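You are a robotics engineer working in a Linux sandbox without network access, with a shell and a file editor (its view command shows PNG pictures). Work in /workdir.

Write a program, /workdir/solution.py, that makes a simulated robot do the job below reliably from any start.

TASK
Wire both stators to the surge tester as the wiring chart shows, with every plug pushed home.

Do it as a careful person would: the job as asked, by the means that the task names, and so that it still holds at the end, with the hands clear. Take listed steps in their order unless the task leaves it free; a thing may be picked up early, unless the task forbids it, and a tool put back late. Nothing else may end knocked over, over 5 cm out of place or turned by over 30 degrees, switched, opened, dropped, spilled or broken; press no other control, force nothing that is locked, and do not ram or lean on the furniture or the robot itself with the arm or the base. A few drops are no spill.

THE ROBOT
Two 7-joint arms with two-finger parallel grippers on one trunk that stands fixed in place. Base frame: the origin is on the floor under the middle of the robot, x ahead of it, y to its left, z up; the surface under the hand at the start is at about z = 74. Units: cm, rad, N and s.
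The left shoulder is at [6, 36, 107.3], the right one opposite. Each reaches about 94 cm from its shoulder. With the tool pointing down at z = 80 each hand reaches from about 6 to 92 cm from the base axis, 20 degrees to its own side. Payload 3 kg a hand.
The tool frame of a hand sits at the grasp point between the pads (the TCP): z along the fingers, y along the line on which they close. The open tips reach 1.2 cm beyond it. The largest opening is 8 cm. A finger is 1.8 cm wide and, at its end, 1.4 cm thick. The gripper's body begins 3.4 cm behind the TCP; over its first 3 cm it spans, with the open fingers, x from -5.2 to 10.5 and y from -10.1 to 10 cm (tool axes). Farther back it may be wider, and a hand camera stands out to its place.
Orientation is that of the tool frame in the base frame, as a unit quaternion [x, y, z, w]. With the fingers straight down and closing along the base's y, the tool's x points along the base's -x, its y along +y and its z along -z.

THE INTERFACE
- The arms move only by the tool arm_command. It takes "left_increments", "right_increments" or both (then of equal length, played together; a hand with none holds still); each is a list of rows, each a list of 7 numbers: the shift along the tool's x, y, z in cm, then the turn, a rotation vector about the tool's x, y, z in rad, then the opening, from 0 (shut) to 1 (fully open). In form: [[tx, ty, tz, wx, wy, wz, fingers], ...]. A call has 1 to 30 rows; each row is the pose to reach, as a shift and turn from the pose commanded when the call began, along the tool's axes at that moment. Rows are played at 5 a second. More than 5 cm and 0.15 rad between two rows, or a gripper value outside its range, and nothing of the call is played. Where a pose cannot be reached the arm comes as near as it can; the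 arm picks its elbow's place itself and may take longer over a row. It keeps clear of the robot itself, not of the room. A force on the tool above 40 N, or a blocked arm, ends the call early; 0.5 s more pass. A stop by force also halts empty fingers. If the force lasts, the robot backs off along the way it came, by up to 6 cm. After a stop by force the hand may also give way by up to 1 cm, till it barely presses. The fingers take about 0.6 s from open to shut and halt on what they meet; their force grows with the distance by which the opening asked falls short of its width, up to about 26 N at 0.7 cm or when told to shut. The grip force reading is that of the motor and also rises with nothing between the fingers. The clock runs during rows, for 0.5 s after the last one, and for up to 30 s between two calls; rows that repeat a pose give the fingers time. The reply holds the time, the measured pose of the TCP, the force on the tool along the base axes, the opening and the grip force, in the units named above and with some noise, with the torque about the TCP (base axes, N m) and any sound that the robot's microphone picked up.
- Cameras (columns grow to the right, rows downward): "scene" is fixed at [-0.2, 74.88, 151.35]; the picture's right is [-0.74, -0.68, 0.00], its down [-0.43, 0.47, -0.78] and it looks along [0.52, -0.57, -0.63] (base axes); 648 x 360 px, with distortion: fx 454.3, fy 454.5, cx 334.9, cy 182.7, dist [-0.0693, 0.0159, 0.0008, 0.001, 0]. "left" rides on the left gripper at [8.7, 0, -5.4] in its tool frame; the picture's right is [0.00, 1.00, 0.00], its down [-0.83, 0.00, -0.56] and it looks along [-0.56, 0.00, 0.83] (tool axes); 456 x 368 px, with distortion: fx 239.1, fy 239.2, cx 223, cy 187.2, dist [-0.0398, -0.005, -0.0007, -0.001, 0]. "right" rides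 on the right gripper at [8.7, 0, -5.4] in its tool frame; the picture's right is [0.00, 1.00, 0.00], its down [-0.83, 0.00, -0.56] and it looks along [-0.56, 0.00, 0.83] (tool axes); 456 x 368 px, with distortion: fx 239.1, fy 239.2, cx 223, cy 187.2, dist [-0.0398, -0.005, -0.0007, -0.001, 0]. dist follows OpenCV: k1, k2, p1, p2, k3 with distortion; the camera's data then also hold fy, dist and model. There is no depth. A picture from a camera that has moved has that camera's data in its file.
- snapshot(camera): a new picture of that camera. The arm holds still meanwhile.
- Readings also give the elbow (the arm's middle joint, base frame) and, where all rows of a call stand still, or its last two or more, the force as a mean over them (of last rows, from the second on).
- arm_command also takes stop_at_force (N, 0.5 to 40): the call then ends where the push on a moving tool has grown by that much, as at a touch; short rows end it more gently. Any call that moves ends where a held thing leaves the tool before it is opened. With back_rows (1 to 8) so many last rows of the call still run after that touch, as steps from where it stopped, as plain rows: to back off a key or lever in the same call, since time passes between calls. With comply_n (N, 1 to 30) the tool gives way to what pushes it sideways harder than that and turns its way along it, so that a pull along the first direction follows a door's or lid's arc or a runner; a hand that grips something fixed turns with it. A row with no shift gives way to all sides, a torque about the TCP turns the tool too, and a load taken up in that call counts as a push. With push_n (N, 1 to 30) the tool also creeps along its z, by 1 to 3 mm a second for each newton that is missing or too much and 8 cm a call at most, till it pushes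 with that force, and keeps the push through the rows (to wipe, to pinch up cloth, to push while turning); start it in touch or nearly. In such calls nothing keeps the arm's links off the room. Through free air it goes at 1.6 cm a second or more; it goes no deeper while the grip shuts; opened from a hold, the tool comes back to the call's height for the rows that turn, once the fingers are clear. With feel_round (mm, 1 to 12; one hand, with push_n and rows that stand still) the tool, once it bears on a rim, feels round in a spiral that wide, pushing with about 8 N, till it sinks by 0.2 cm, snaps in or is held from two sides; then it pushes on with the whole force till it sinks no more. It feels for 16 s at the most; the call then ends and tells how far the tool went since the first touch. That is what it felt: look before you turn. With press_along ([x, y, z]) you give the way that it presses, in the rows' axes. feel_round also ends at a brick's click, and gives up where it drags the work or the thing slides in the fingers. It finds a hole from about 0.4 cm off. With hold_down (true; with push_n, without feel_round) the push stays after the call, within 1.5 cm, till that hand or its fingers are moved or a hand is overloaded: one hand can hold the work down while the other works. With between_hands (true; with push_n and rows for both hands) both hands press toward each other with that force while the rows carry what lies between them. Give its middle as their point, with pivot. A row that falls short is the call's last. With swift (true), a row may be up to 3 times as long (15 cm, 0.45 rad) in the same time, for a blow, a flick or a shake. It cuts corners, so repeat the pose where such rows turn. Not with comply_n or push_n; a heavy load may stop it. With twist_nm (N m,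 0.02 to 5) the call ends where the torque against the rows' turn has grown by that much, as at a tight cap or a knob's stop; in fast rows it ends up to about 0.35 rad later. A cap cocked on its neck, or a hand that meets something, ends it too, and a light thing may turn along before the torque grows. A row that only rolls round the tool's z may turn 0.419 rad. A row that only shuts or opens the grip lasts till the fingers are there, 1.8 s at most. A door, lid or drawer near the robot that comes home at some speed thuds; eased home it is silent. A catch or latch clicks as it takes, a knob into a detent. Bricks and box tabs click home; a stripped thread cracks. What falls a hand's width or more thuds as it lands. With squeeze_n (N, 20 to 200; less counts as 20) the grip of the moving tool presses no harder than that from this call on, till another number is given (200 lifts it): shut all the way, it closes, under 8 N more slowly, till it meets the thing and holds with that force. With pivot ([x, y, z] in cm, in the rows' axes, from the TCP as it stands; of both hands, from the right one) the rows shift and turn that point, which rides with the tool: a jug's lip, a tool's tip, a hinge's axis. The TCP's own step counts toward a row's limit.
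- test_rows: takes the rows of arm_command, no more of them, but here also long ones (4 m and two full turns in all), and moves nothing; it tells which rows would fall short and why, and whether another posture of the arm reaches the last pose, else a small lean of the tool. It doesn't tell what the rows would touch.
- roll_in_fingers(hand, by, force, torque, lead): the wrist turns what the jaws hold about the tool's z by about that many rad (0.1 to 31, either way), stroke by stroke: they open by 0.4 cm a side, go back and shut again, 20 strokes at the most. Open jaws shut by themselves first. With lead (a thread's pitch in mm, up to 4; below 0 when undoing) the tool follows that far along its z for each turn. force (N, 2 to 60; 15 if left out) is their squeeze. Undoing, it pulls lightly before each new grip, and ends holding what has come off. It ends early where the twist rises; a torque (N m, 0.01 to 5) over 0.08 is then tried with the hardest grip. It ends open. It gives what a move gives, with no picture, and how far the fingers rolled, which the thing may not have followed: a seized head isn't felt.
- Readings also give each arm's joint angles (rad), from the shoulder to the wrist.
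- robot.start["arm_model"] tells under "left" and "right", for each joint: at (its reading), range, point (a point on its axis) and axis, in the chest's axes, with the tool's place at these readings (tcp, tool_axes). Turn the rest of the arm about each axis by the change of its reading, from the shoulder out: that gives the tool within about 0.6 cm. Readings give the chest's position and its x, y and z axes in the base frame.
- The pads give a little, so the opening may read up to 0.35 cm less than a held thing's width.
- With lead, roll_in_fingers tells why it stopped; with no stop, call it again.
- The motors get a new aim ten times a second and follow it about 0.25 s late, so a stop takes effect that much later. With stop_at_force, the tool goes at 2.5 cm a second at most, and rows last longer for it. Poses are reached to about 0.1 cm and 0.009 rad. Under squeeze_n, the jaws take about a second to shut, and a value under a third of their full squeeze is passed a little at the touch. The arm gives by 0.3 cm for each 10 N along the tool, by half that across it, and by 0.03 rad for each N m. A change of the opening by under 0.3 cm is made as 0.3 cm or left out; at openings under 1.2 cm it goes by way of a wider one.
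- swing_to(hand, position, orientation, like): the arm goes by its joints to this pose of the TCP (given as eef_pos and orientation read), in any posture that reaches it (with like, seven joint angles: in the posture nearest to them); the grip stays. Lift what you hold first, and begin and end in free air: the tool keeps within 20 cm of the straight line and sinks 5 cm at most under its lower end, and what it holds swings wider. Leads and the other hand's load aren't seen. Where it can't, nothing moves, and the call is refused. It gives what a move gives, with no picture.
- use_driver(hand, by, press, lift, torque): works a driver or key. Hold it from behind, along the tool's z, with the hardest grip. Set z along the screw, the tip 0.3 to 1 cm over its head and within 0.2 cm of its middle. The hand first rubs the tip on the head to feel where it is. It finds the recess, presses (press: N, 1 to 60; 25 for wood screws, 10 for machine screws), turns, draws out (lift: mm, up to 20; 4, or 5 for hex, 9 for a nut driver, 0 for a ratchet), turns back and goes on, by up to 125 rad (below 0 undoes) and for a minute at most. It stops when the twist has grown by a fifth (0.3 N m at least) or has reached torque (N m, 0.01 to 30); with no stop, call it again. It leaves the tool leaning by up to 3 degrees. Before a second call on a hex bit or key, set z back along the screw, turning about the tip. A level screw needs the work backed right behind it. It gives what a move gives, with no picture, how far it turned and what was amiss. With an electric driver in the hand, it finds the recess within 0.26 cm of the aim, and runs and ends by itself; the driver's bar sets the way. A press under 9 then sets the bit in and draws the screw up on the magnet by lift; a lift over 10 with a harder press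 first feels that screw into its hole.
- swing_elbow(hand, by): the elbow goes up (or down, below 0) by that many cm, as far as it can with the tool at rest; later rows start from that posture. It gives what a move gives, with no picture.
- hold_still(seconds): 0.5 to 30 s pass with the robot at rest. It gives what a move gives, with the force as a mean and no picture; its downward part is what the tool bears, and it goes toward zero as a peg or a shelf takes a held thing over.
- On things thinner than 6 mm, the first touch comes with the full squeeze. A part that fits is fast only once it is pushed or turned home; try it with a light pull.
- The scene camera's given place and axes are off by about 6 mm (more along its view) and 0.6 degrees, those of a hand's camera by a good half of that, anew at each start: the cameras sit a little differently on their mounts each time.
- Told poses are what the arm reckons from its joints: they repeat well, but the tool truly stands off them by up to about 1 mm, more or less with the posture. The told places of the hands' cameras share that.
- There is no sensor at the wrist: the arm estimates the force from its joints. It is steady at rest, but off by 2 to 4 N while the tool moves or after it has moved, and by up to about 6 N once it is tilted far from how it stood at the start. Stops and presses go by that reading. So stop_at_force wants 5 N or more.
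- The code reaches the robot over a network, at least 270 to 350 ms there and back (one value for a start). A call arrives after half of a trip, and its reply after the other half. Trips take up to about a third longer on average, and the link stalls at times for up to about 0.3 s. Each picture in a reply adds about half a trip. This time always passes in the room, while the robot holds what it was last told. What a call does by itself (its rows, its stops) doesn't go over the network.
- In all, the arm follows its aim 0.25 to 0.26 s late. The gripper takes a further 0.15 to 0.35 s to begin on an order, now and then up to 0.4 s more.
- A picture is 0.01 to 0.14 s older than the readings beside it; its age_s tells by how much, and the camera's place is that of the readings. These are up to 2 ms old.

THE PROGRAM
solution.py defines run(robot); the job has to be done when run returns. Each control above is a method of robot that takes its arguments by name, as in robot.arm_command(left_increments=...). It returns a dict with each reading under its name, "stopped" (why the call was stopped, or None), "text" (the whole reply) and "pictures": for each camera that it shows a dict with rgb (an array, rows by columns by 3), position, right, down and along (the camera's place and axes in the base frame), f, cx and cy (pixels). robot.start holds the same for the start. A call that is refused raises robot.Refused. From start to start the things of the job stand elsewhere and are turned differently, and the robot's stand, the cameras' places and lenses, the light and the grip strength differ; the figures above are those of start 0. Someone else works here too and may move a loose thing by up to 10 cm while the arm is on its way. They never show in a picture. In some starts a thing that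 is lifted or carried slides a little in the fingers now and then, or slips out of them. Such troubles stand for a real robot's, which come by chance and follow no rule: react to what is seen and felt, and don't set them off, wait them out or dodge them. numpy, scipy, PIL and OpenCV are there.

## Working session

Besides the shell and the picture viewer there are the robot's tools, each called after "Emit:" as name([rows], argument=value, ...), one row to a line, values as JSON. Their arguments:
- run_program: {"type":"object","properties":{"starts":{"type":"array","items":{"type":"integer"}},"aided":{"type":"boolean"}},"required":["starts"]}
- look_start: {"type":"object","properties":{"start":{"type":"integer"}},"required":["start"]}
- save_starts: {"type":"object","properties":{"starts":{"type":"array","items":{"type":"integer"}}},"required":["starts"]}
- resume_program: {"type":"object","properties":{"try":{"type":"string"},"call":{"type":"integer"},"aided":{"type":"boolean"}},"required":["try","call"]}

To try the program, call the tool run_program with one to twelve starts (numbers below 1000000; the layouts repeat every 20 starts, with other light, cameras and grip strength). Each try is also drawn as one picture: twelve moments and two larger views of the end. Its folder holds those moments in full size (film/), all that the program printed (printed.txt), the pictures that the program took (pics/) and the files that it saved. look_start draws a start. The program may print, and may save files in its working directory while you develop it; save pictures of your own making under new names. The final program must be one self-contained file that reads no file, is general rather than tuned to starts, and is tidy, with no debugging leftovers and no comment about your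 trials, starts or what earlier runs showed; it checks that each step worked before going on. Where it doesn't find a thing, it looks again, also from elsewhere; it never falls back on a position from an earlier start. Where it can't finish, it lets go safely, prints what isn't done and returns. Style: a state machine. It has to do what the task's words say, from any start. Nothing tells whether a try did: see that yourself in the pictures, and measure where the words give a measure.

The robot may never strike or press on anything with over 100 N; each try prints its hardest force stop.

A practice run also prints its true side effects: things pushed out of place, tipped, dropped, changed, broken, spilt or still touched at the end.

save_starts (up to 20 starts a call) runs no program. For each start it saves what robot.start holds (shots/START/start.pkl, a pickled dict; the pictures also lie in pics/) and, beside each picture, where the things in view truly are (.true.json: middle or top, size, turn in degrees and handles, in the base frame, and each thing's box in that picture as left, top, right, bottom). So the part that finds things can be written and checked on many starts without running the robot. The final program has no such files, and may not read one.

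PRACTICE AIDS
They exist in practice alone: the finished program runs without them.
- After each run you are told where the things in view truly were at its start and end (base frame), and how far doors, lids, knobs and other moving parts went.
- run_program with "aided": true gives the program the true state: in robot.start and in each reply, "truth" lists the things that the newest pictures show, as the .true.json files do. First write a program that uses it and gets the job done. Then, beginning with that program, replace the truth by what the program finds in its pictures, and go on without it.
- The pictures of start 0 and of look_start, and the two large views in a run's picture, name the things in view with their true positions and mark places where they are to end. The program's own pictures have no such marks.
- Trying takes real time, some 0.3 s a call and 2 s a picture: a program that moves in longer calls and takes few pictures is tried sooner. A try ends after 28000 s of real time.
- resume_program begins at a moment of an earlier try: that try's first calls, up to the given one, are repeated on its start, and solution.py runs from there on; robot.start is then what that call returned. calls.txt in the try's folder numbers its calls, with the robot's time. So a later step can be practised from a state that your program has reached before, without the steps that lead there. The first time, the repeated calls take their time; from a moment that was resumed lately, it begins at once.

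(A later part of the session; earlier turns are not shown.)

```bash
cd /workdir; sed -n 1,420p dev/parts/70_job.py
```

```text
# ---------------------------------------------------------------- the job

LEAN = 26
UPRIGHT = pointing(180, LEAN)
# Where a hand holds a plug for plugging in, in the tool's axes.
HELD = Plug([-0.1, 0, 1.0], UPRIGHT.T @ axes_along(-UP, heading(0)))
HAND_OVER = np.array([58.0, 0.0, 100.3])
LEAD_DROP = 39.0
HOVER = np.array([-0.8, 0.0, 2.2])
HOME_DEPTH = 1.8
ROCKING = np.outer(np.interp(np.arange(1, 19), (0, 5, 14, 18), (0, -0.3, 0.24, 0)), heading(0))
# Places to look for leads from, counted from the middle of the tester's row with y toward the hand's own side.
LOOKOUTS = ((-6, 24, 100), (-16, 24, 91), (0, 25, 91), (-8, 38, 94), (-20, 12, 100), (6, 26, 102))
# Spots round a socket that lie on its deck, with x toward the deck's wider side.
DECK_SPOTS = ((1.35, 0), (1.1, 0.8), (1.1, -0.8), (0.5, 1.1), (0.5, -1.1), (-0.9, 0.8), (-0.9, -0.8), (-1.15, 0))
MOST_FAILURES = 20


class GiveUp(Exception):
    """The job can't go on."""


def plugging_pose(held, tip):
    """The tool's pose that stands a held plug upright with its tip at a place."""
    axes = turn(np.cross(UPRIGHT @ held.axis, -UP)) @ UPRIGHT
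    return tip - axes @ held.tip, axes


def sits_near(held, shift, degrees):
    """Whether a plug sits in the fingers about where it is wanted."""
    return np.abs(held.middle - HELD.middle).max() < shift and held.axis @ HELD.axis > np.cos(np.radians(degrees))


def ends_of(link):
    return [("tester", link[0]), ("fixture", link[1])]


class Job:
    """The state machine: each state is a method that returns the next one.

    A link is a line of the chart: tester socket, fixture socket and colour. grasp is a hand's hold on a lead as it
    lay; held tells for each hand that holds a plug upright how it sits there, or None if it must be taken anew."""

    def __init__(self, robot):
        self.arms = Arms(robot)
        self.rows, self.white, self.overview = {}, {}, {}
        self.chart, self.wiring = None, []
        self.filled = {}
        self.link, self.grasp, self.held = None, None, {}
        self.failures, self.missed = 0, []

    def run(self, state):
        while state:
            try:
                state = state()
            except Interrupted as reason:
                self.note_failure(reason)
                state = self.take_stock if self.wiring else self.survey

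    def note_failure(self, reason):
        self.failures += 1
        if self.failures > MOST_FAILURES:
            raise GiveUp(str(reason))

    # ------------------------------------------------------------ what is known

    @property
    def to_do(self):
        return [link for link in self.wiring if not all(end in self.filled for end in ends_of(link))]

    @property
    def colour(self):
        return self.link[2]

    @property
    def holder(self):
        return self.grasp.hand if self.grasp else next(iter(self.held))

    def socket(self, hand, end):
        return socket_places(end[0], self.rows[hand][end[0]])[end[1]]

    def beside(self, hand, offset):
        """A place counted from the middle of the tester's row, with y toward the hand's own side."""
        return np.r_[self.rows[hand]["tester"][:2], 0] + np.multiply(offset, (1, SIDE[hand], 1))

    def over_leads(self, hand, lookout=LOOKOUTS[0]):
        return self.beside(hand, lookout), pointing(-90 * SIDE[hand], 28)

    def obstacles(self, hand):
        return Obstacles(self.rows[hand], self.chart, self.filled)

    def holds(self, hand):
        return self.arms.opening[hand] == 0 and self.arms.width(hand) > 0.15

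    def take_stock(self):
        """Choose the next step by what the hands still hold."""
        self.arms.wait(0.5)
        self.held = {hand: plug for hand, plug in self.held.items() if self.holds(hand)}
        if self.grasp and not self.holds(self.grasp.hand):
            self.grasp = None
        holders = [*self.held, *([self.grasp.hand] if self.grasp else [])]
        for hand in HANDS:
            if self.holds(hand) and hand not in holders:
                self.arms.grip(hand, 2.4)
        if self.link and any(end in self.filled for end in ends_of(self.link)):
            return self.plug_in if any(self.held.values()) else self.unplug
        if len(holders) == 2:
            return self.hand_over if self.grasp else self.bring_down
        return self.hang_up if holders else self.choose_lead

    # ------------------------------------------------------------ getting to know the bench

    def survey(self):
        for hand in HANDS:
            self.arms.opening[hand] = 8
            self.arms.move(**{OTHER[hand]: [(np.array([46, -42 * SIDE[hand], 112]), pointing(90 * SIDE[hand], 28))]})
            self.measure_rows(hand)
        return self.study_chart

    def measure_rows(self, hand):
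        """Find both rows of sockets with a hand's camera, and from several sides learn how the camera sits."""
        side = SIDE[hand]
        for place in ((52, -3, 104), (60, -10, 104), (46, 8, 106), (64, 10, 108), (46, -16, 106)):
            self.arms.move(**{hand: [(np.array(place, float), pointing(-170 * side, 30))]})
            view = self.arms.look(hand)
            found = {row: search_row(view, row) for row in SOCKETS}
            if min(fit for _, fit in found.values()) > 0.74:
                break
        else:
            raise Interrupted("the sockets were not found")
        rows = {row: pose for row, (pose, _) in found.items()}
        middle, sightings = (rows["tester"][:3] + rows["fixture"][:3]) / 2 * (1, 1, 0), []
        stations = [None, ((-5, 7, 89), 180, 30), ((-5, -7, 89), 180, 30), ((-3, 0, 95), 135, 52), ((0, 3, 94), 80, 10),
                    ((0, 0, 93), 25, 10)]
        for station in stations:
            if station:
                offset, yaw, lean = station
                self.arms.move(**{hand: [(middle + np.multiply(offset, (1, side, 1)), pointing(-yaw * side, lean))]})
                view = self.arms.look(hand)
            sightings += [(view, row, find_rings(view, row, rows[row], 1.1)) for row in SOCKETS]
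            self.arms.mount_error[hand], rows, misfit = calibrate(sightings, rows)
        self.arms.move(**{hand: [(middle + (0, 8 * side, 104), pointing(-60 * side, 20))]})
        if misfit > 0.6 or sum(len(rings) for _, _, rings in sightings) < 30:
            raise Interrupted("the sockets could not be measured")
        self.rows[hand], self.white[hand] = rows, white_level(sightings[0][0], rows["tester"])

    def study_chart(self):
        for offset, lean in (((-2, 33, 106), 68), ((0, 27, 104), 76), ((-6, 38, 112), 60), ((0, 12, 112), 60)):
            self.arms.move(left=[(self.beside("left", offset), pointing(180, lean))], right=[self.over_leads("right")])
            view = self.arms.look("left")
            self.chart, fit = find_chart(view, self.white["left"])
            self.wiring = read_chart(view, self.white["left"], self.chart) if fit > 0.45 else []
            if self.wiring:
                return self.choose_lead
        raise Interrupted("the chart could not be read")

    # ------------------------------------------------------------ taking a lead from the table

    def lying_plugs(self, view, colour, centre, half):
        obstacles = self.obstacles(view.hand)
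        return [plug for plug in find_lying(view, self.white[view.hand], colour, centre, half)
                if not obstacles.hides(plug.middle, view)]

    def plan_grasp(self, view, colour, plug):
        return plan_grasp(view, self.white[view.hand], colour, plug, self.obstacles(view.hand), self.missed)

    def options(self, view):
        """The ways to take one of the wanted leads in a picture: cost, link and grasp. Leads that lie on top cost least."""
        for colour in {link[2] for link in self.to_do}:
            rank, link = next((k, link) for k, link in enumerate(self.to_do) if link[2] == colour)
            for plug in self.lying_plugs(view, colour, view.at_height(view.centre, TABLE_Z), 32):
                grasp = self.plan_grasp(view, colour, plug)
                if grasp:
                    covered = max(42 - free_length(view, self.white[view.hand], colour, plug), 0)
                    yield 0.5 * rank + 0.3 * grasp.cost + 0.5 * covered + 60 * max(0.7 - plug.support, 0), link, grasp

    def choose_lead(self):
        self.arms.rise(94)
        if self.arms.pop_heard or not self.to_do:
            return self.inspect
        self.link = next((link for link in self.to_do if any(end in self.filled for end in ends_of(link))), None)
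        if self.link:
            return self.unplug
        self.arms.opening = {hand: 0.5 for hand in HANDS}
        for lookout in LOOKOUTS:
            self.arms.move(**{hand: [self.over_leads(hand, lookout)] for hand in HANDS})
            views = {hand: self.arms.look(hand) for hand in HANDS}
            self.overview = views if lookout is LOOKOUTS[0] else self.overview
            options = [option for view in views.values() for option in self.options(view)]
            if options:
                _, self.link, grasp = min(options, key=lambda option: option[0])
                return lambda: self.pick_up(grasp)
        raise GiveUp("no lead was found")

    def pick_up(self, planned):
        hand, (position, axes) = planned.hand, planned.pose
        self.arms.opening[hand] = planned.opening
        self.arms.move(**{hand: [(np.r_[position[:2], 94], axes), (position + 6 * UP, axes)]})
        view = self.arms.look(hand)
        plugs = self.lying_plugs(view, self.colour, planned.plug.middle, 4)
        plug = min(plugs, key=lambda plug: np.linalg.norm(plug.middle - planned.plug.middle), default=None)
        grasp = plug and np.linalg.norm(plug.middle - planned.plug.middle) < 1.8 and self.plan_grasp(view, self.colour, plug)
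        if grasp:
            position, axes = grasp.pose
            self.arms.opening[hand] = grasp.opening
            self.arms.move(step=2, **{hand: [(position + 5 * UP, axes), (position + 1.8 * UP, axes)]})
            self.arms.creep(hand, [grasp.pose], 10, 0.3)
            self.arms.grip(hand, 0)
            if self.holds(hand) and grasp.fits(self.arms.width(hand)):
                self.grasp = grasp
                return self.hang_up
            self.arms.grip(hand, grasp.opening)
        self.missed.append(position)
        self.note_failure("a lead could not be picked up")
        return self.choose_lead

    def lay_down(self):
        """Lay the held lead out along the emptiest strip of the table on its hand's side."""
        hand = self.holder
        view, yaw = self.overview[hand], -90 * SIDE[hand]
        leads = any_lead(view.rgb, self.white[hand])
        x = min(range(-18, 1, 3), key=lambda x: view.sample(level_grid(self.beside(hand, (x, 32, TABLE_Z)), 4, 12, 0.2), leads).sum())
        path = [(self.beside(hand, (x, y, z)), pointing(yaw, lean)) for y, z, lean in ((20, 125, -40), (44, 118, -20), (37, 97, 0), (26, 81, 0))]
        self.arms.move(step=3, **{hand: path, OTHER[hand]: [self.over_leads(OTHER[hand])]})
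        self.arms.feel(hand, -5 * UP, 6, 0.25)
        self.arms.grip(hand, 4)
        self.grasp, self.held = None, {}
        return self.choose_lead

    # ------------------------------------------------------------ getting both plugs upright into the hands

    def hang_up(self):
        """Raise the held end of the lead until the other plug hangs free in front of the other hand."""
        holder = self.holder
        taker, side = OTHER[holder], SIDE[holder]
        position, axes = self.arms.pose(holder)
        self.arms.opening[taker] = 7
        self.arms.rise(94, [taker])
        if self.grasp:
            top = HAND_OVER + (0, 2 * side, LEAD_DROP - self.grasp.back)
            outward = np.r_[min(position[0], 70), position[1], 0] + 4 * axes[:, 0] * (1, 1, 0)
            path = [(top, pointing(-90 * side, -80))]
            if position[2] < 110:
                path[:0] = [(position + 8 * UP, axes), (outward + 102 * UP, axes), (outward + 122 * UP, pointing(-90 * side, -40))]
            near = HAND_OVER + (0, side, 0)
        else:
            path = [(np.r_[position[:2], max(position[2], 118)], axes), (HAND_OVER + (0, 2 * side, 31), UPRIGHT)]
            near = HAND_OVER + UP
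        waiting = HAND_OVER + (-15, -22 * side, 9), pointing(160 * side, 45)
        self.arms.move(step=3.2, **{holder: path, taker: [waiting]})
        return lambda: self.take_hanging(taker, near)

    def watch(self, hand, near):
        """The hanging plug, seen from two sides once it has stopped swinging. None if it doesn't show."""
        white, side = self.white[hand], SIDE[hand]
        for place in (near, near + (-4, 0, 8), near + (4, -8 * side, 0), near + (-4, 8 * side, -3)):
            watching = place + (-13, 3 * side, 3), pointing(180, 60)
            self.arms.move(**{hand: [watching]})
            last, missed = None, 0
            while missed < 8 and self.holds(OTHER[hand]):
                view = self.arms.look(hand)
                plug = find_hanging(view, white, self.colour, place, 12)
                if plug and last and np.linalg.norm(view.project(plug.middle) - view.project(last.middle)) < 2.5:
                    self.arms.move(step=3, **{hand: [(plug.middle + (-8, 7 * side, -1), pointing(180 - 25 * side, 50))]})
                    closer = self.arms.look(hand)
                    second = find_hanging(closer, white, self.colour, plug.middle, 5)
                    located = second and locate([view, closer], white, self.colour, [plug, second])
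                    if located and located.support > 0.8 - 0.05 * missed:
                        return located
                    watching = plug.middle + (-13, 3 * side, 3), pointing(180, 60)
                    self.arms.move(**{hand: [watching]})
                    plug, missed = None, missed + 1
                missed += 1 if plug or last else 4
                self.arms.wait(0.5 + 0.3 * missed)
                last = plug
        return None

    def take_hanging(self, hand, near, tries=0, turns=0):
        """Take the hanging plug upright. One whose cord is bent toward the hand's camera is first turned round."""
        holder = OTHER[hand]
        plug = self.watch(hand, near)
        if plug is None or tries > 5:
            self.note_failure("the hanging plug could not be taken")
            return self.lay_down if self.holds(holder) else self.take_stock
        level = turn(np.cross(plug.axis, -UP)) @ plug.axes
        facing = turn(((np.arctan2(level[1, 0], level[0, 0]) + np.pi / 4) % (np.pi / 2) - np.pi / 4) * UP)
        if turns < 2 and (pitch_of(plug, facing) < -6 or tries > 2 + 2 * turns):
            position, axes = self.arms.pose(holder)
            self.arms.move(**{holder: [(position, turn(np.radians(60) * SIDE[holder] * UP) @ axes)]})
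            return lambda: self.take_hanging(hand, plug.middle, tries, turns + 1)
        if self.grip_hanging(hand, plug, facing):
            return self.take_stock
        self.note_failure("the hanging plug could not be gripped")
        return lambda: self.take_hanging(hand, plug.middle, tries + 1, turns)

    def grip_hanging(self, hand, plug, facing):
        """Grip a hanging plug, coming from the hand's own side so that the cord passes inside its camera.

        Tells whether it sits well; if not, the hand lets go and draws back."""
        pitch = max(pitch_of(plug, facing), -2)
        aside = np.clip(1.2 - 4 * SIDE[hand] * plug.axis @ facing[:, 1], 0.5, 2)
        sag = min(2 * (plug.axis @ facing[:, 1]) ** 2, 0.5)

        def at(x, y, z=0):
            axes = facing @ pointing(180, LEAN + pitch)
            return plug.middle - axes @ HELD.middle + facing @ (x, y * SIDE[hand], z - sag), axes

        self.arms.move(step=3, **{hand: [at(-3.7, 7), at(-3, aside + 0.3), at(0, aside)]})
        for _ in range(3):
            seen = find_hanging(self.arms.look(hand), self.white[hand], self.colour, plug.middle, 5, plug.axes)
            error = (seen.middle - plug.middle) @ facing * (1, 1, 0) if seen else np.zeros(3)
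            plug = Plug(plug.middle + facing @ error, plug.axes)
            if abs(error[0]) > 0.25 or abs(error[1]) > 1.5:
                self.arms.move(step=1, **{hand: [at(0, aside)]})
            self.arms.grip(hand, 0)
            flat = 1.02 < self.arms.width(hand) <= 1.21
            held = self.holds(hand) and self.measure_held(self.arms.look(hand), HELD)
            if flat and held and sits_near(held, 0.45, 7):
                self.held[hand] = held
                return True
            self.arms.grip(hand, 7)
            if not (flat and held):
                break
            gripped = held.carried_by(*self.arms.pose(hand))
            plug.middle = gripped.middle - aside * SIDE[hand] * facing[:, 1] + sag * UP
            pitch = max(pitch_of(gripped, facing), -2)
            self.arms.move(step=1, **{hand: [at(0, aside)]})
        self.arms.move(step=3, **{hand: [at(-3, aside), at(-4, 5), at(-11, 5, 1)]})
        return False

    def measure_held(self, view, guess, tip_height=None):
        """The plug between a hand's fingers, in the tool's axes. None if it doesn't show.

        tip_height is where the pin's tip is known to be, from a touch."""
        pose, share = self.arms.pose(view.hand), colour_share(view.rgb, self.white[view.hand], self.colour)

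        def fit(start):
            if tip_height is not None:
                start = Plug(start.middle + (tip_height - start.tip[2]) * UP, start.axes)
            return fit_plug([view], [share], start, [0.6, 0.06, 0.6 if tip_height is None else 0.002, 0.015, 0.15, 0.15])

        fits = []
        for slide, pivot in ((0, 0), (-0.6, 0), (0.6, 0), (0, -0.15), (0, 0.15), (0, -0.3), (0, 0.3)):
            axis = turn([0, pivot, 0]) @ (guess.axis * (1, 0, 1))
            fits.append(fit(Plug(guess.middle * (1, 0, 1) + slide * axis, axes_along(axis, (1, 0, 0))).carried_by(*pose)))
        plug = max(fits, key=lambda plug: plug.support)
        if tip_height is not None:
            plug = fit(plug)
        return plug.seen_from(*pose) if plug.support > 0.45 else None

    def hand_over(self):
        """The hand that picked the lead up brings its end beneath the other hand and lets it hang."""
        giver, holder = self.grasp.hand, OTHER[self.grasp.hand]
        side, back = SIDE[giver], self.grasp.back

        def at(x, y, z):
            return HAND_OVER + (x, y * side, z)

        raised, lowered = pointing(-90 * side, -80), pointing(180, 72)
        rolling = axes_along([0.45, -0.5 * side, -0.74], [1, side, 0])
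        self.arms.move(step=3, **{
            holder: [(place, UPRIGHT) for place in (at(-4, -5, 10), at(-5, -6, 17), at(-3, -7, 20), at(0, -7, 22), at(0, -5, 25), at(0, -2, 31))],
            giver: [(at(0, 9, 33 - back), raised), (at(0, 13, 20), raised), (at(-2, 13, 14), raised),
                    (at(-6, 10, 11 + back / 2), rolling), (at(-7, 6, 8 + back), lowered), (at(-5, 4, 4 + back), lowered)]})
        self.arms.grip(giver, 7)
        self.grasp = None
        return lambda: self.take_hanging(giver, at(0, 1, 1))

    def bring_down(self):
        """Bring the two hands, each with its plug, side by side, feeling whether the cord has caught on one of them."""
        def at(y, **heights):
            return {hand: [(HAND_OVER + (0, y * SIDE[hand], z), UPRIGHT)] for hand, z in heights.items()}

        lower, upper = sorted(HANDS, key=lambda hand: self.arms.pose(hand)[0][2])
        if self.arms.pose(upper)[0][2] > 115:
            self.arms.move(step=3, **at(8.5, **{lower: 2, upper: 18}))
            try:
                self.arms.move(step=0.5, guard=8, **at(12.5, **{lower: 6, upper: 8}))
            except Touched:
                self.note_failure("the cord caught on a hand")
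                self.held = {hand: None for hand in HANDS}
        return self.plug_in if all(self.held.values()) else self.let_hang

    def let_hang(self):
        """A hand whose plug sits badly goes beneath the other one and lets the plug hang, to take it anew."""
        hand = next(hand for hand in HANDS if self.held[hand] is None)
        holder, side = OTHER[hand], SIDE[hand]

        def at(x, y, z):
            return HAND_OVER + (x, y * side, z), UPRIGHT

        self.arms.rise(94)
        self.arms.move(step=3, **{hand: [at(0, 11.5, 7), at(0, 8.5, 2), at(0, 2, 3)], holder: [at(0, -11.5, 7), at(0, -8.5, 18), at(0, -2, 31)]})
        self.arms.grip(hand, 7)
        del self.held[hand]
        self.arms.move(step=3, **{hand: [at(-3, 2, 3), at(-4, 6, 3), at(-11, 6, 4)]})
        return lambda: self.take_hanging(hand, HAND_OVER + UP)

    # ------------------------------------------------------------ plugging in

    def hand_for(self, end):
        """The hand that serves an end of the lead, so that the hands needn't cross and the slack falls outward."""
        tester, fixture = (self.socket("left", end) for end in ends_of(self.link))
        leftward = tester[1] - fixture[1]
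        if abs(leftward) < 3:
            leftward = self.rows["left"]["tester"][1] - tester[1]
        hand = "left" if leftward > 0 else "right"
        reaches = min(spare_reach(hand, *plugging_pose(HELD, tester + rise * UP)) for rise in (-HOME_DEPTH, 12)) > 2
        return hand if reaches == (end[0] == "tester") else OTHER[hand]

    def approach(self, hand, end, height, step):
        """Bring a hand's plug over a socket. The other hand, if it holds the lead too, keeps to its own side."""
        socket = self.socket(hand, end)
        places = {hand: socket + HOVER * (1, 1, 0) + height * UP, OTHER[hand]: socket + (-2, -23 * SIDE[hand], 11)}
        self.arms.move(step=step, **{hand: [plugging_pose(plug, places[hand])] for hand, plug in self.held.items()})

    def plug_in(self):
        end = next(end for end in ends_of(self.link) if end not in self.filled)
```

```bash
cd /workdir; sed -n 421,900p dev/parts/70_job.py; cat dev/debug.py dev/build.py dev/brief.sh
```

```text
        hand = self.hand_for(end) if len(self.held) == 2 else self.holder
        self.approach(hand, end, 12, 3.5)
        self.follow_row(self.arms.look(hand), end[0], anywhere=True)
        self.approach(hand, end, HOVER[2], 3)
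        if not self.push_home(hand, end):
            self.note_failure("a plug would not go in")
            self.held[hand] = None
            return self.take_stock
        self.filled[end] = self.colour
        self.arms.grip(hand, 2.4)
        del self.held[hand]
        if self.link not in self.to_do:
            self.link, self.failures = None, 0
        position, axes = self.arms.pose(hand)
        self.arms.move(step=3, **{hand: [(position - 4 * axes[:, 2], axes), (position + (-8, 3 * SIDE[hand], 16), axes),
                                         (position + (-10, 24 * SIDE[hand], 24), axes)]})
        return self.take_stock

    def follow_row(self, view, row, anywhere=False):
        """Put a row's pose right by its empty rings in a picture. With anywhere, also if it has been moved far."""
        def sighted(pose):
            rings = find_rings(view, row, pose, 1.0, 0.85)
            return pose, {k: view.at_height(pixel, pose[2]) for k, pixel in rings.items() if (row, k) not in self.filled}

        known = self.rows[view.hand][row].copy()
        pose, rings = sighted(known)
        if anywhere and len(rings) < sum((row, k) not in self.filled for k in range(8)):
            elsewhere, others = sighted(search_row(view, row)[0] * (1, 1, 0, 1) + known * (0, 0, 1, 0))
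            if len(others) > max(len(rings), 3) and np.linalg.norm(elsewhere - known) > 1:
                pose, rings = elsewhere, others
        if rings:
            change = fit_row(row, pose, rings) - known
            for hand in HANDS if np.linalg.norm(change) > 0.25 else [view.hand]:
                self.rows[hand][row] = self.rows[hand][row] + change

    def tip(self, hand):
        return self.held[hand].carried_by(*self.arms.pose(hand)).tip

    def aim(self, hand, place):
        """Stand the held plug upright with its tip over a place, as nearly as the arm can."""
        for _ in range(3):
            self.arms.move(step=1, **{hand: [plugging_pose(self.held[hand], place)]})
            if np.linalg.norm((self.tip(hand) - place)[:2]) < 0.06:
                break

    def survey_socket(self, hand, end):
        """From just over a socket: its place, and the points round it at which cords show."""
        view = self.arms.look(hand)
        self.follow_row(view, end[0])
        socket = self.socket(hand, end)
        return socket, cords_around(view, self.white[hand], socket, ring_tint(*end))

    def touch_deck(self, hand, end, cords):
        """Learn how the plug sits in the fingers by touching the deck with its pin, at a free spot by the socket."""
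        socket = self.socket(hand, end)
        facing = turn((self.rows[hand][end[0]][3] + (0 if end[0] == "tester" else np.pi)) * UP)
        spots = sorted((socket + facing @ (*spot, 0) for spot in DECK_SPOTS), key=lambda spot: -min(distance_to(cords, spot), 0.7))
        rises = []
        for spot in (spots[0], next(spot for spot in spots if np.linalg.norm(spot - spots[0]) > 1.3)):
            if rises:
                self.arms.shift(hand, UP, 0.5)
            self.arms.move(step=1, **{hand: [plugging_pose(self.held[hand], spot + max(1.0, self.tip(hand)[2] - spot[2] - 1) * UP)]})
            if not self.arms.feel(hand, -2.4 * UP, 6, 0.14):
                return False
            rises.append(self.tip(hand)[2] - socket[2])
            if rises[-1] < 0.22:
                break
        held = self.held[hand]
        slid = Plug(held.middle + min(rises) * held.axis, held.axes)
        seen = self.measure_held(self.arms.look(hand), slid, socket[2] + rises[-1] - min(rises))
        likely = seen and np.linalg.norm(seen.tip - slid.tip) < 0.35
        self.held[hand] = seen if seen and seen.support > (0.55 if likely else 0.72) else slid
        self.arms.shift(hand, 0.9 * UP, 0.5)
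        return sits_near(self.held[hand], 0.95, 12)

    def sweep(self, hand, end, reach):
        """Push the cords off a socket by leading the pin round it, just over the deck."""
        (row, index), socket = end, self.socket(hand, end)
        facing = turn(self.rows[hand][row][3] * UP)
        left, right = (1.15 if (row, index + step) in self.filled else min(reach, 2.2) for step in (-1, 1))
        angles = np.radians(np.arange(0, 451, 30))
        ring = np.c_[np.cos(angles) * np.where(np.cos(angles) > 0, reach, 1.9),
                     np.sin(angles) * np.where(np.sin(angles) > 0, left, right), 0 * angles] @ facing.T
        self.aim(hand, socket + 0.7 * UP)
        self.aim(hand, socket + 0.14 * UP)
        self.arms.creep(hand, [plugging_pose(self.held[hand], socket + way + 0.14 * UP) for way in (*ring, ring[-1] / 3)], 7, 0.55)
        self.arms.shift(hand, 0.6 * UP, 0.5)

    def insert(self, hand, place):
        """Lower the pin at a place and push. Tells how deep it went and whether it snapped in."""
        self.aim(hand, place + 0.6 * UP)
        self.arms.feel(hand, -1.9 * UP, 7, 0.14)
        self.arms.press(hand, 12, 1.2)
        snapped, depth = self.arms.heard("snap"), place[2] - self.tip(hand)[2]
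        for stroke in range(4 if depth > 0.5 else 0):
            self.arms.press(hand, 23, rocking=ROCKING if stroke in (1, 2) and not snapped else None)
            last, depth = depth, place[2] - self.tip(hand)[2]
            snapped |= self.arms.heard("snap")
            if depth - last < 0.05 and (snapped or stroke):
                break
        self.arms.ease(hand)
        return depth, snapped

    def push_home(self, hand, end):
        """Put the held plug into the socket beneath it and push it home. Tells whether that worked."""
        offsets = ((0, 0), (0, 0), (-0.22, 0), (0.22, 0), (0, 0.2), (0, -0.2), (-0.42, 0), (0.42, 0))
        misses, reach = 0, 0
        for _ in offsets:
            socket, cords = self.survey_socket(hand, end)
            if not self.touch_deck(hand, end, cords):
                return False
            if reach or distance_to(cords, socket) < 1.25:
                self.sweep(hand, end, max(reach, 2))
            depth, snapped = self.insert(hand, socket + (*offsets[misses], 0))
            if snapped and depth > HOME_DEPTH - 0.12:
                return True
            self.pull_out(hand, depth + 1.6)
            self.arms.move(step=1, **{hand: [plugging_pose(self.held[hand], socket + HOVER)]})
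            if depth > 0.5:
                reach = min(max(reach + 1, 2.5), 4.5)
            else:
                misses += 1
        return False

    def pull_out(self, hand, by):
        heard_before = self.arms.pop_heard
        self.arms.shift(hand, by * UP, 0.5)
        self.arms.pop_heard = heard_before

    def unplug(self):
        """Pull the lead's one plugged end out again, to take its other end anew."""
        end = next(end for end in ends_of(self.link) if end in self.filled)
        hand = OTHER[self.holder] if self.held else self.hand_for(end)
        side, socket = SIDE[hand], self.socket(hand, end)
        position, axes = plugging_pose(HELD, socket - HOME_DEPTH * UP)
        self.arms.opening[hand] = 2.4
        self.arms.rise(94)
        self.arms.move(step=3, **{OTHER[hand]: [plugging_pose(HELD, socket + (-2, -23 * side, 11))]})
        self.arms.move(step=3, **{hand: [(position + (-8, 3 * side, 16), axes), (position - 6 * axes[:, 2], axes)]})
        self.arms.creep(hand, [(position, axes)], 8)
        self.arms.grip(hand, 0)
        if not 1.02 < self.arms.width(hand) < 1.7:
            self.arms.grip(hand, 2.4)
            self.arms.shift(hand, -6 * axes[:, 2], 2)
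            raise Interrupted("a plug could not be pulled out")
        self.pull_out(hand, 4)
        del self.filled[end]
        held = self.arms.width(hand) <= 1.21 and self.measure_held(self.arms.look(hand), HELD)
        self.held[hand] = held if held and sits_near(held, 0.45, 7) else None
        self.arms.rise(94)
        return self.take_stock

    # ------------------------------------------------------------ checking

    def inspect(self):
        """Look the plugs over from four sides, and count those that aren't in their sockets as still to do."""
        views = []
        for hand in HANDS:
            self.arms.opening[hand] = 7
            self.arms.move(**{OTHER[hand]: [self.over_leads(OTHER[hand], (-12, 32, 108))]})
            for offset, yaw in (((-2, 7, 96), -180), ((-9, 7, 96), 0)):
                self.arms.move(**{hand: [(self.beside(hand, offset), pointing(yaw * SIDE[hand], 0))]})
                views.append(self.arms.look(hand))
        self.arms.move(**{hand: [self.over_leads(hand, (-12, 32, 108))] for hand in HANDS})
        self.arms.pop_heard = False
        return self.choose_lead if self.to_do else None


def run(robot):
    job = Job(robot)
    try:
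        job.run(job.survey)
    except GiveUp as reason:
        print("Not done:", reason)


# ================= practice wrapper (not part of the final program) =================
import pickle, base64, time, traceback
np.set_printoptions(precision=2, suppress=True, linewidth=200)
LOG = open('log.txt', 'w')
class Spy:
    def __init__(s, r, n0=0):
        s.r, s.n, s.start, s.Refused, s.t, s.truth = r, n0, r.start, r.Refused, 0, []
    def __getattr__(s, name):
        def call(**k):
            out = getattr(s.r, name)(**k); s.n += 1; s.t = out.get('t', s.t)
            if 'truth' in out: s.truth = out['truth']
            if name == 'snapshot':
                s.last = 'c%03d_%s' % (s.n, k['camera']); p = out['pictures'][k['camera']]
                log('   pic', s.last)
            if out.get('stopped') and not (k.get('stop_at_force') in (6, 7) and 'changed by' in out['stopped']): log('   STOPPED', out['stopped'][:90], k.get('stop_at_force'))
            if 'heard:' in out.get('text', ''): log('   heard', out['text'].partition('heard:')[2][:40].strip().split('\n')[0])
            return out
        return call
def log(*a):
    print('%d %.0f' % (SPY.n, SPY.t), *a, file=LOG, flush=True)
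def truth_near(p, d=3):
    c = [(np.linalg.norm(np.array(t['centre']) - p), t) for t in SPY.truth if 'tilt' in t and 'plug' in t['name']]
    c = min(c, key=lambda x: x[0], default=None)
    return (c[1]['centre'], c[1]['tilt']) if c and c[0] < d else None
def show(p):
    return None if not p else '%s ax%s s%.2f' % (p.middle, p.axis, p.support)
def wrap(owner, name, after):
    f = owner[name] if isinstance(owner, dict) else getattr(owner, name)
    def g(*a, **k):
        out = f(*a, **k); after(out, *a, **k); return out
    g.__name__ = name
    owner.__setitem__(name, g) if isinstance(owner, dict) else setattr(owner, name, g)
G = globals()
wrap(G, 'find_hanging', lambda o, *a: log('   hanging', show(o), o and ('centre', o.at([0, 0, .4]), truth_near(o.middle))))
wrap(G, 'find_chart', lambda o, *a: log('   chart', o))
wrap(G, 'read_chart', lambda o, *a: log('   wiring', o))
wrap(G, 'free_length', lambda o, v, w, c, p: log('   free', v.hand, c, round(o), p.middle, '%.2f' % p.support) if o < 42 else None)
wrap(G, 'fit_row', lambda o, r, p, rings: log('   row', r, sorted(rings), (o - p) * [1, 1, 1, 57]))
wrap(Job, 'measure_rows', lambda o, j, h: log('   rows', h, j.rows[h], j.arms.mount_error[h] * [1, 1, 1, 100, 100, 100], j.white[h]))
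def _held(o, j, v, g, z=None):
    w = o and o.carried_by(*j.arms.pose(v.hand))
    log('   held', v.hand, show(o), 'w', j.arms.width(v.hand), 'pinned' if z else '', o and ('centre', w.at([0, 0, .4]), 'tilt %.0f' % np.degrees(np.arccos(-w.axis[2])), truth_near(w.middle)))
wrap(Job, 'measure_held', _held)
wrap(Job, 'note_failure', lambda o, j, r: log('   FAILURE', str(r)[:100]))
def _shift(o, A, h, by, *a):
    if False: log('   shift', by, 'tip', JOB.tip(h) - getattr(SPY, 'socket', 0), 'F', A.force(h), truth_near(JOB.tip(h), 5))
wrap(Arms, 'shift', _shift)
def _move(o, A, step=0, guard=None, **paths):
    for h, path in paths.items():
        p, R = A.pose(h); e, a = p - path[-1][0], np.degrees(angle_between(R, path[-1][1]))
        if np.linalg.norm(e) > 0.5 or a > 2: log('   SHORT', h, e, '%.0f deg' % a, 'goal', path[-1][0], A.reading[h + '_joint angles'], A.reading['text'][:200].replace('\n', ' '))
wrap(Arms, 'move', _move)
wrap(Arms, 'feel', lambda o, A, h, by, *a: log('   feel', h, by, o, 'at', A.pose(h)[0], 'F', A.force(h), *(('tip', JOB.tip(h) - getattr(SPY, 'socket', 0), truth_near(JOB.tip(h), 5)) if JOB.held.get(h) else ())))
wrap(G, 'locate', lambda o, *a: log('   located', show(o), ('centre', o.at([0, 0, .4]), 'tilt %.0f' % np.degrees(np.arccos(-o.axis[2])), truth_near(o.middle))))
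wrap(Arms, 'grip', lambda o, A, h, w: log('   grip', h, w, '->', A.width(h), A.reading[h + '_grip_force'], A.pose(h)[0], 'F', A.force(h)))
wrap(Arms, 'press', lambda o, A, h, f, s=0, rocking=None: log('   press', f, 'rock' if rocking is not None else '', 'tip', JOB.tip(h) - getattr(SPY, 'socket', 0), 'F', A.force(h), truth_near(JOB.tip(h), 5)))
wrap(Job, 'survey_socket', lambda o, j, h, e: (setattr(SPY, 'socket', o[0]), log('   cords', h, e, o[0], len(o[1]), 'nearest %.2f' % distance_to(o[1], o[0]))))
wrap(Job, 'sweep', lambda o, j, h, e, r: log('   swept', r))
wrap(Job, 'insert', lambda o, j, h, p: log('   INSERT', j.link, 'miss', p - SPY.socket, 'depth %.2f' % o[0], o[1], 'F', j.arms.force(h), truth_near(j.tip(h) + 2.9 * UP, 2)))
wrap(Job, 'touch_deck', lambda o, j, h, s, c: log('   touched', o, show(j.held[h])))
STATES = {}
def spy_state(name):
    f = getattr(Job, name)
    def g(j, *a):
        d = {k: v for k, v in j.__dict__.items() if k not in ('arms', 'overview')}
        pack = lambda x: ({'_cls': type(x).__name__, **{k: pack(v) for k, v in x.__dict__.items()}} if isinstance(x, (Plug, Grasp)) else
                          {k: pack(v) for k, v in x.items()} if isinstance(x, dict) else tuple(map(pack, x)) if isinstance(x, tuple) else x)
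        STATES[SPY.n, name] = pickle.dumps((pack(d), pack(a), dict(j.arms.opening), j.arms.mount_error, {k: v for k, v in j.arms.reading.items() if k not in ('pictures', 'truth')}))
        pickle.dump(STATES, open('states.pkl', 'wb'))
        extra = (a[0].hand, 'back', a[0].back, 'cost %.1f' % a[0].cost, a[0].pose[0], 'z', a[0].pose[1][:, 2]) if name == 'pick_up' else a[2:] if name == 'take_hanging' else ''
        log('STATE', name, j.link, *extra)
        if name == 'choose_lead' and len(j.filled) >= 2 * STOP_AFTER and j.to_do: raise GiveUp('practice stop')
        return f(j, *a)
    setattr(Job, name, g)
for n in STATE_NAMES: spy_state(n)
def unpack(x):
    if isinstance(x, dict) and '_cls' in x:
        o = object.__new__(G[x['_cls']]); o.__dict__.update({k: unpack(v) for k, v in x.items() if k != '_cls'}); return o
    return {k: unpack(v) for k, v in x.items()} if isinstance(x, dict) else tuple(map(unpack, x)) if isinstance(x, tuple) else x
_init = Job.__init__
def run(robot):
    global SPY, JOB
    SPY = Spy(robot); t0 = time.time()
    if RESUME:
        n, name, blob = RESUME; d, a, opening, mount, reading = pickle.loads(base64.b64decode(blob))
        SPY.n = n; SPY.start = reading
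    JOB = job = Job(SPY); first = job.survey
    if RESUME:
        job.__dict__.update(unpack(d)); job.arms.opening, job.arms.mount_error = opening, mount
        first = lambda: getattr(job, name)(*unpack(a))
    try:
        job.run(first)
    except GiveUp as reason:
        print('Not done:', reason); log('GIVEUP', reason)
    except Exception:
        print(traceback.format_exc()[-900:]); log(traceback.format_exc())
    print('filled', len(job.filled), 'real', round(time.time() - t0))
"""build.py [final] | [stop=N] [resume=run:call:state] [extra=file]"""
import sys,glob,pickle,base64,re
src=''.join(open(f).read() for f in sorted(glob.glob('/workdir/dev/parts/*.py')))
a=dict(x.split('=') if '=' in x else (x,1) for x in sys.argv[1:])
if 'final' not in a:
    res=None
    if 'resume' in a:
        r,n,name=a['resume'].split(':'); S=pickle.load(open(glob.glob('/workdir/runs/%s*/states.pkl'%r)[0],'rb'))
        res=(int(n),name,base64.b64encode(S[int(n),name]).decode())
    names=[n for n in 'survey study_chart take_stock choose_lead pick_up hang_up take_hanging hand_over bring_down plug_in unplug inspect fetch lay_down let_hang let_go'.split() if 'def %s(self'%n in src]
    src+='\nRESUME=%r\nSTOP_AFTER=%s\nSTATE_NAMES=%r\n'%(res,a.get('stop',99),names)+open('/workdir/dev/debug.py').read()
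    if 'extra' in a: src+=open(a['extra']).read()
compile(src,'solution','exec'); open('/workdir/solution.py','w').write(src)
#!/bin/bash
# brief.sh run  -> only states, failures and presses
grep -E "STATE (pick_up|plug_in)|FAILURE|GIVEUP|INSERT|swept|heard [^s]|STOPPED|Traceback|Error" /workdir/runs/$1*/log.txt | cut -c1-${2:-140}
```

```bash
cd /workdir; cat > dev/names.py <<'E'
"""undefined global names and unknown attributes of self / self.arms"""
import ast,sys,builtins,symtable
src=open('/workdir/solution.py').read()
top=symtable.symtable(src,'s','exec'); G={s.get_name() for s in top.get_symbols() if s.is_assigned() or s.is_imported() or s.is_namespace()}|set(dir(builtins))
used=set()
def walk(t):
    for s in t.get_symbols():
        if s.is_global() and s.is_referenced():
            used.add(s.get_name())
            if s.get_name() not in G and not s.is_declared_global(): print('undefined',s.get_name(),'in',t.get_name())
        if t.get_type()=='function' and s.is_local() and s.is_assigned() and not s.is_referenced() and not s.is_free() and s.get_name()!='_':
            if not any(s.get_name() in [x.get_name() for x in c.get_symbols()] for c in t.get_children()): print('unused local',s.get_name(),'in',t.get_name())
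    for c in t.get_children(): walk(c)
walk(top)
print('unused globals',[s.get_name() for s in top.get_symbols() if (s.is_assigned() or s.is_imported()) and s.get_name() not in used and not s.is_referenced()])
tree=ast.parse(src); attrs={}
for c in tree.body:
    if isinstance(c,ast.ClassDef):
        a={n.name for n in c.body if isinstance(n,ast.FunctionDef)}|{t.id for n in c.body if isinstance(n,ast.Assign) for t in n.targets}
        a|={n.attr for n in ast.walk(c) if isinstance(n,ast.Attribute) and isinstance(n.ctx,ast.Store) and isinstance(n.value,ast.Name) and n.value.id=='self'}
        attrs[c.name]=a
allattr={n.attr for n in ast.walk(tree) if isinstance(n,ast.Attribute) and isinstance(n.ctx,ast.Load)}
for c in tree.body:
    if isinstance(c,ast.ClassDef):
        for n in ast.walk(c):
            if isinstance(n,ast.Attribute) and isinstance(n.value,ast.Name) and n.value.id=='self' and n.attr not in attrs[c.name]: print('no attr',c.name,n.attr)
            if isinstance(n,ast.Attribute) and isinstance(n.value,ast.Attribute) and n.value.attr=='arms' and n.attr not in attrs['Arms']: print('no arms attr',n.attr)
        print('unused members',c.name,[a for a in attrs[c.name] if a not in allattr and not a.startswith('__')])
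E
python3 dev/build.py final; python3 dev/names.py; python3 dev/build.py; python3 dev/names.py | grep -v unused; nproc
```

```text
unused local image in search_row
unused local poses in misfit
unused local row in misfit
unused local places in misfit
unused local ring in body_corners
unused local moved in misfit
unused local middle in locate
unused local shares in locate
unused local axis in locate
unused local rgb in cords_around
unused local off_ring in cords_around
unused local turns in plan_grasp
unused local leg in move
unused local k in move
unused local local in shift
unused local view in measure_rows
unused local obstacles in lying_plugs
unused local yaw in lay_down
unused local places in approach
unused globals ['run']
unused members View []
unused members Plug []
unused members Obstacles []
unused members Grasp []
unused members Interrupted []
unused members Touched []
unused members Arms []
unused members GiveUp []
unused members Job []
undefined SPY in log
undefined SPY in truth_near
undefined JOB in _shift
undefined SPY in _shift
undefined JOB in lambda
undefined SPY in lambda
undefined JOB in lambda
undefined SPY in lambda
undefined SPY in lambda
undefined SPY in lambda
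undefined SPY in g
2
```

Emit:
run_program(starts=[20,25,30,31], aided=true)

```text
start 20: the program ran to its end; ended at 1610 s after 798 calls; force stops 0; side effects: none; picture: runs/020_start20/film.png
truly, at the start (base frame, cm): red test lead middle [33.2, 33.9, 74.3]; red plug middle [36.8, 22.9, 74.6], turned 128.0 degrees; red plug middle [40.3, 24.7, 74.6], turned 133.0 degrees; red test lead middle [56.0, -35.0, 74.3]; red plug middle [54.0, -23.6, 74.6], turned 92.0 degrees; red plug middle [58.1, -23.6, 74.6], turned 93.0 degrees; yellow test lead middle [49.2, -39.1, 74.3]; yellow plug middle [46.7, -27.8, 74.6], turned 154.0 degrees; yellow plug middle [49.7, -27.5, 74.6], turned 97.0 degrees; yellow test lead middle [63.1, 32.5, 74.3]; yellow plug middle [61.3, 21.0, 74.6], turned 96.0 degrees; yellow plug middle [65.3, 21.1, 74.6], turned 88.0 degrees; blue test lead middle [72.8, -32.7, 74.3]; blue plug middle [68.2, -22.0, 74.6], turned 97.0 degrees; blue plug middle [72.1, -21.1, 74.6], turned 108.0 degrees; blue test lead middle [47.6, 33.0, 74.3]
truly, at the end (base frame, cm): red test lead middle [58.2, -0.4, 84.1]; red plug middle [51.1, -3.5, 81.1], turned 85.0 degrees; red plug middle [59.0, 9.5, 80.1], turned -93.0 degrees; red test lead middle [56.3, 8.1, 82.8]; red plug middle [51.0, 12.8, 81.1], turned 91.0 degrees; red plug middle [59.1, 13.3, 80.1], turned -94.0 degrees; yellow test lead middle [57.6, -5.6, 83.3]; yellow plug middle [59.0, 1.9, 80.1], turned 90.0 degrees; yellow plug middle [51.1, -7.3, 81.1], turned -90.0 degrees; yellow test lead middle [51.6, 3.9, 82.0]; yellow plug middle [51.0, 9.0, 81.1], turned -92.0 degrees; yellow plug middle [59.1, 5.7, 80.1], turned 98.0 degrees; blue test lead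 middle [50.6, -5.8, 83.4]; blue plug middle [51.2, -11.2, 81.1], turned -87.0 degrees; blue plug middle [59.0, -5.7, 80.1], turned 88.0 degrees; blue test lead middle [50.4, -0.3, 81.8]
filled 16 real 3736

start 25: the program ran to its end; ended at 2955 s after 1409 calls; force stops 1, the hardest at 40 N; side effects: surge lead green0 is still touched; picture: runs/020_start25/film.png
truly, at the start (base frame, cm): red test lead middle [48.9, 32.6, 74.3]; red plug middle [44.0, 22.1, 74.6], turned 76.0 degrees; red plug middle [47.9, 21.1, 74.6], turned 79.0 degrees; red test lead middle [68.0, -39.1, 74.3]; red plug middle [64.0, -28.3, 74.6], turned 103.0 degrees; red plug middle [68.0, -27.5, 74.6], turned 103.0 degrees; yellow test lead middle [59.7, -32.8, 74.3]; yellow plug middle [55.9, -21.8, 74.6], turned 105.0 degrees; yellow plug middle [59.8, -21.2, 74.6], turned 95.0 degrees; yellow test lead middle [73.5, 33.3, 74.4]; yellow plug middle [75.5, 21.9, 74.6], turned -161.0 degrees; yellow plug middle [79.4, 23.3, 74.6], turned -161.0 degrees; blue test lead middle [77.9, -38.3, 74.3]; blue plug middle [73.0, -27.8, 74.6], turned 98.0 degrees; blue plug middle [76.9, -26.8, 74.6], turned 110.0 degrees; blue test lead middle [63.6, 32.0, 74.3]
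truly, at the end (base frame, cm): red test lead middle [60.7, 6.0, 82.6]; red plug middle [68.8, 9.1, 80.1], turned -90.0 degrees; red plug middle [60.4, -2.5, 81.1], turned 91.0 degrees; red test lead middle [66.6, 17.8, 82.9]; red plug middle [60.3, 13.9, 81.1], turned 98.0 degrees; red plug middle [69.0, 12.9, 80.1], turned -88.0 degrees; yellow test lead middle [60.0, 3.7, 82.6]; yellow plug middle [68.6, 5.3, 80.1], turned -91.0 degrees; yellow plug middle [60.4, 10.1, 81.1], turned 89.0 degrees; yellow test lead middle [69.0, -5.5, 85.9]; yellow plug middle [60.4, -6.3, 81.1], turned 89.0 degrees; yellow plug middle [68.5, 1.5, 80.1], turned -90.0 degrees; blue test lead middle [60.2, -0.6, 82.3]; blue plug middle [68.3, -2.3, 80.1], turned -90.0 degrees; blue plug middle [60.4, 6.3, 81.1], turned 90.0 degrees; blue test lead middle [61.6, -2.4, 83.2]
Not done: the hanging plug could not be taken
filled 14 real 4808

start 30: the program ran to its end; ended at 2015 s after 1129 calls; force stops 0; side effects: surge plug0a is still touched; picture: runs/020_start30/film.png
truly, at the start (base frame, cm): red test lead middle [40.4, 39.0, 74.3]; red plug middle [33.1, 29.6, 74.6], turned 61.0 degrees; red plug middle [35.1, 29.4, 74.6], turned 58.0 degrees; red test lead middle [50.9, -34.5, 74.3]; red plug middle [49.2, -23.1, 74.6], turned 91.0 degrees; red plug middle [53.2, -23.2, 74.6], turned 92.0 degrees; yellow test lead middle [41.2, -34.2, 74.4]; yellow plug middle [41.7, -22.5, 74.6], turned 0.0 degrees; yellow plug middle [45.6, -23.5, 74.6], turned 4.0 degrees; yellow test lead middle [59.5, 34.4, 74.3]; yellow plug middle [57.3, 23.1, 74.6], turned 94.0 degrees; yellow plug middle [61.3, 23.0, 74.6], turned 85.0 degrees; blue test lead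 middle [61.1, -36.6, 74.3]; blue plug middle [61.8, -25.0, 74.6], turned 69.0 degrees; blue plug middle [65.7, -26.0, 74.6], turned 81.0 degrees; blue test lead middle [42.8, 38.7, 74.5]
truly, at the end (base frame, cm): red test lead middle [55.9, 2.8, 120.2]; red plug middle [57.9, 1.2, 139.4], turned 179.0 degrees; red plug middle [57.0, 0.7, 102.2], turned 55.0 degrees; red test lead middle [51.4, 18.2, 83.7]; red plug middle [44.5, 14.2, 81.1], turned 93.0 degrees; red plug middle [54.1, 13.4, 80.1], turned -89.0 degrees; yellow test lead middle [41.1, -34.2, 74.4]; yellow plug middle [41.6, -22.5, 74.6], turned -8.0 degrees; yellow plug middle [45.6, -23.5, 74.6], turned -3.0 degrees; yellow test lead middle [45.9, 5.2, 82.2]; yellow plug middle [44.7, 10.5, 81.1], turned -92.0 degrees; yellow plug middle [54.0, 5.8, 80.1], turned 93.0 degrees; blue test lead middle [45.4, -4.4, 82.7]; blue plug middle [45.6, -9.7, 81.1], turned -88.0 degrees; blue plug middle [53.8, -5.6, 80.1], turned 88.0 degrees; blue test lead middle [45.1, 0.6, 82.2]
Not done: the hanging plug could not be gripped
filled 10 real 3503

start 31: the program ran to its end; ended at 1493 s after 798 calls; force stops 18, the hardest at 54 N; side effects: surge plug5b is still touched; surge lead blue1 is still touched; picture: runs/020_start31/film.png
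truly, at the start (base frame, cm): red test lead middle [55.8, 32.5, 74.4]; red plug middle [49.3, 23.0, 74.6], turned 15.0 degrees; red plug middle [52.7, 21.1, 74.6], turned -10.0 degrees; red test lead middle [69.2, -41.8, 74.3]; red plug middle [68.8, -30.3, 74.6], turned 85.0 degrees; red plug middle [72.7, -30.8, 74.6], turned 85.0 degrees; yellow test lead middle [60.7, -38.5, 74.3]; yellow plug middle [60.3, -26.9, 74.6], turned 88.0 degrees; yellow plug middle [64.3, -27.4, 74.6], turned 78.0 degrees; yellow test lead middle [83.7, 30.2, 74.3]; yellow plug middle [80.8, 19.0, 74.6], turned 90.0 degrees; yellow plug middle [84.8, 18.7, 74.6], turned 82.0 degrees; blue test lead middle [85.0, -39.0, 74.3]; blue plug middle [82.6, -27.7, 74.6], turned 85.0 degrees; blue plug middle [86.6, -27.5, 74.6], turned 97.0 degrees; blue test lead middle [60.8, 34.9, 74.3]
truly, at the end (base frame, cm): red test lead middle [65.5, 2.4, 84.4]; red plug middle [74.6, 5.7, 80.1], turned -95.0 degrees; red plug middle [65.5, -7.1, 81.1], turned 92.0 degrees; red test lead middle [68.9, 4.5, 82.0]; red plug middle [75.1, 9.5, 80.1], turned -95.0 degrees; red plug middle [65.3, 9.4, 81.1], turned 93.0 degrees; yellow test lead middle [65.1, -4.1, 81.7]; yellow plug middle [65.6, -10.8, 81.1], turned -89.0 degrees; yellow plug middle [73.6, -1.8, 80.1], turned 81.0 degrees; yellow test lead middle [66.3, 0.4, 82.2]; yellow plug middle [65.4, 5.6, 81.1], turned -91.0 degrees; yellow plug middle [74.1, 1.9, 80.1], turned 92.0 degrees; blue test lead middle [65.6, -6.1, 82.4]; blue plug middle [73.1, -5.6, 80.1], turned -95.0 degrees; blue plug middle [65.4, 1.8, 81.1], turned 86.0 degrees; blue test lead middle [70.6, -22.3, 89.5]
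Not done: a plug could not be pulled out
filled 15 real 3561
```

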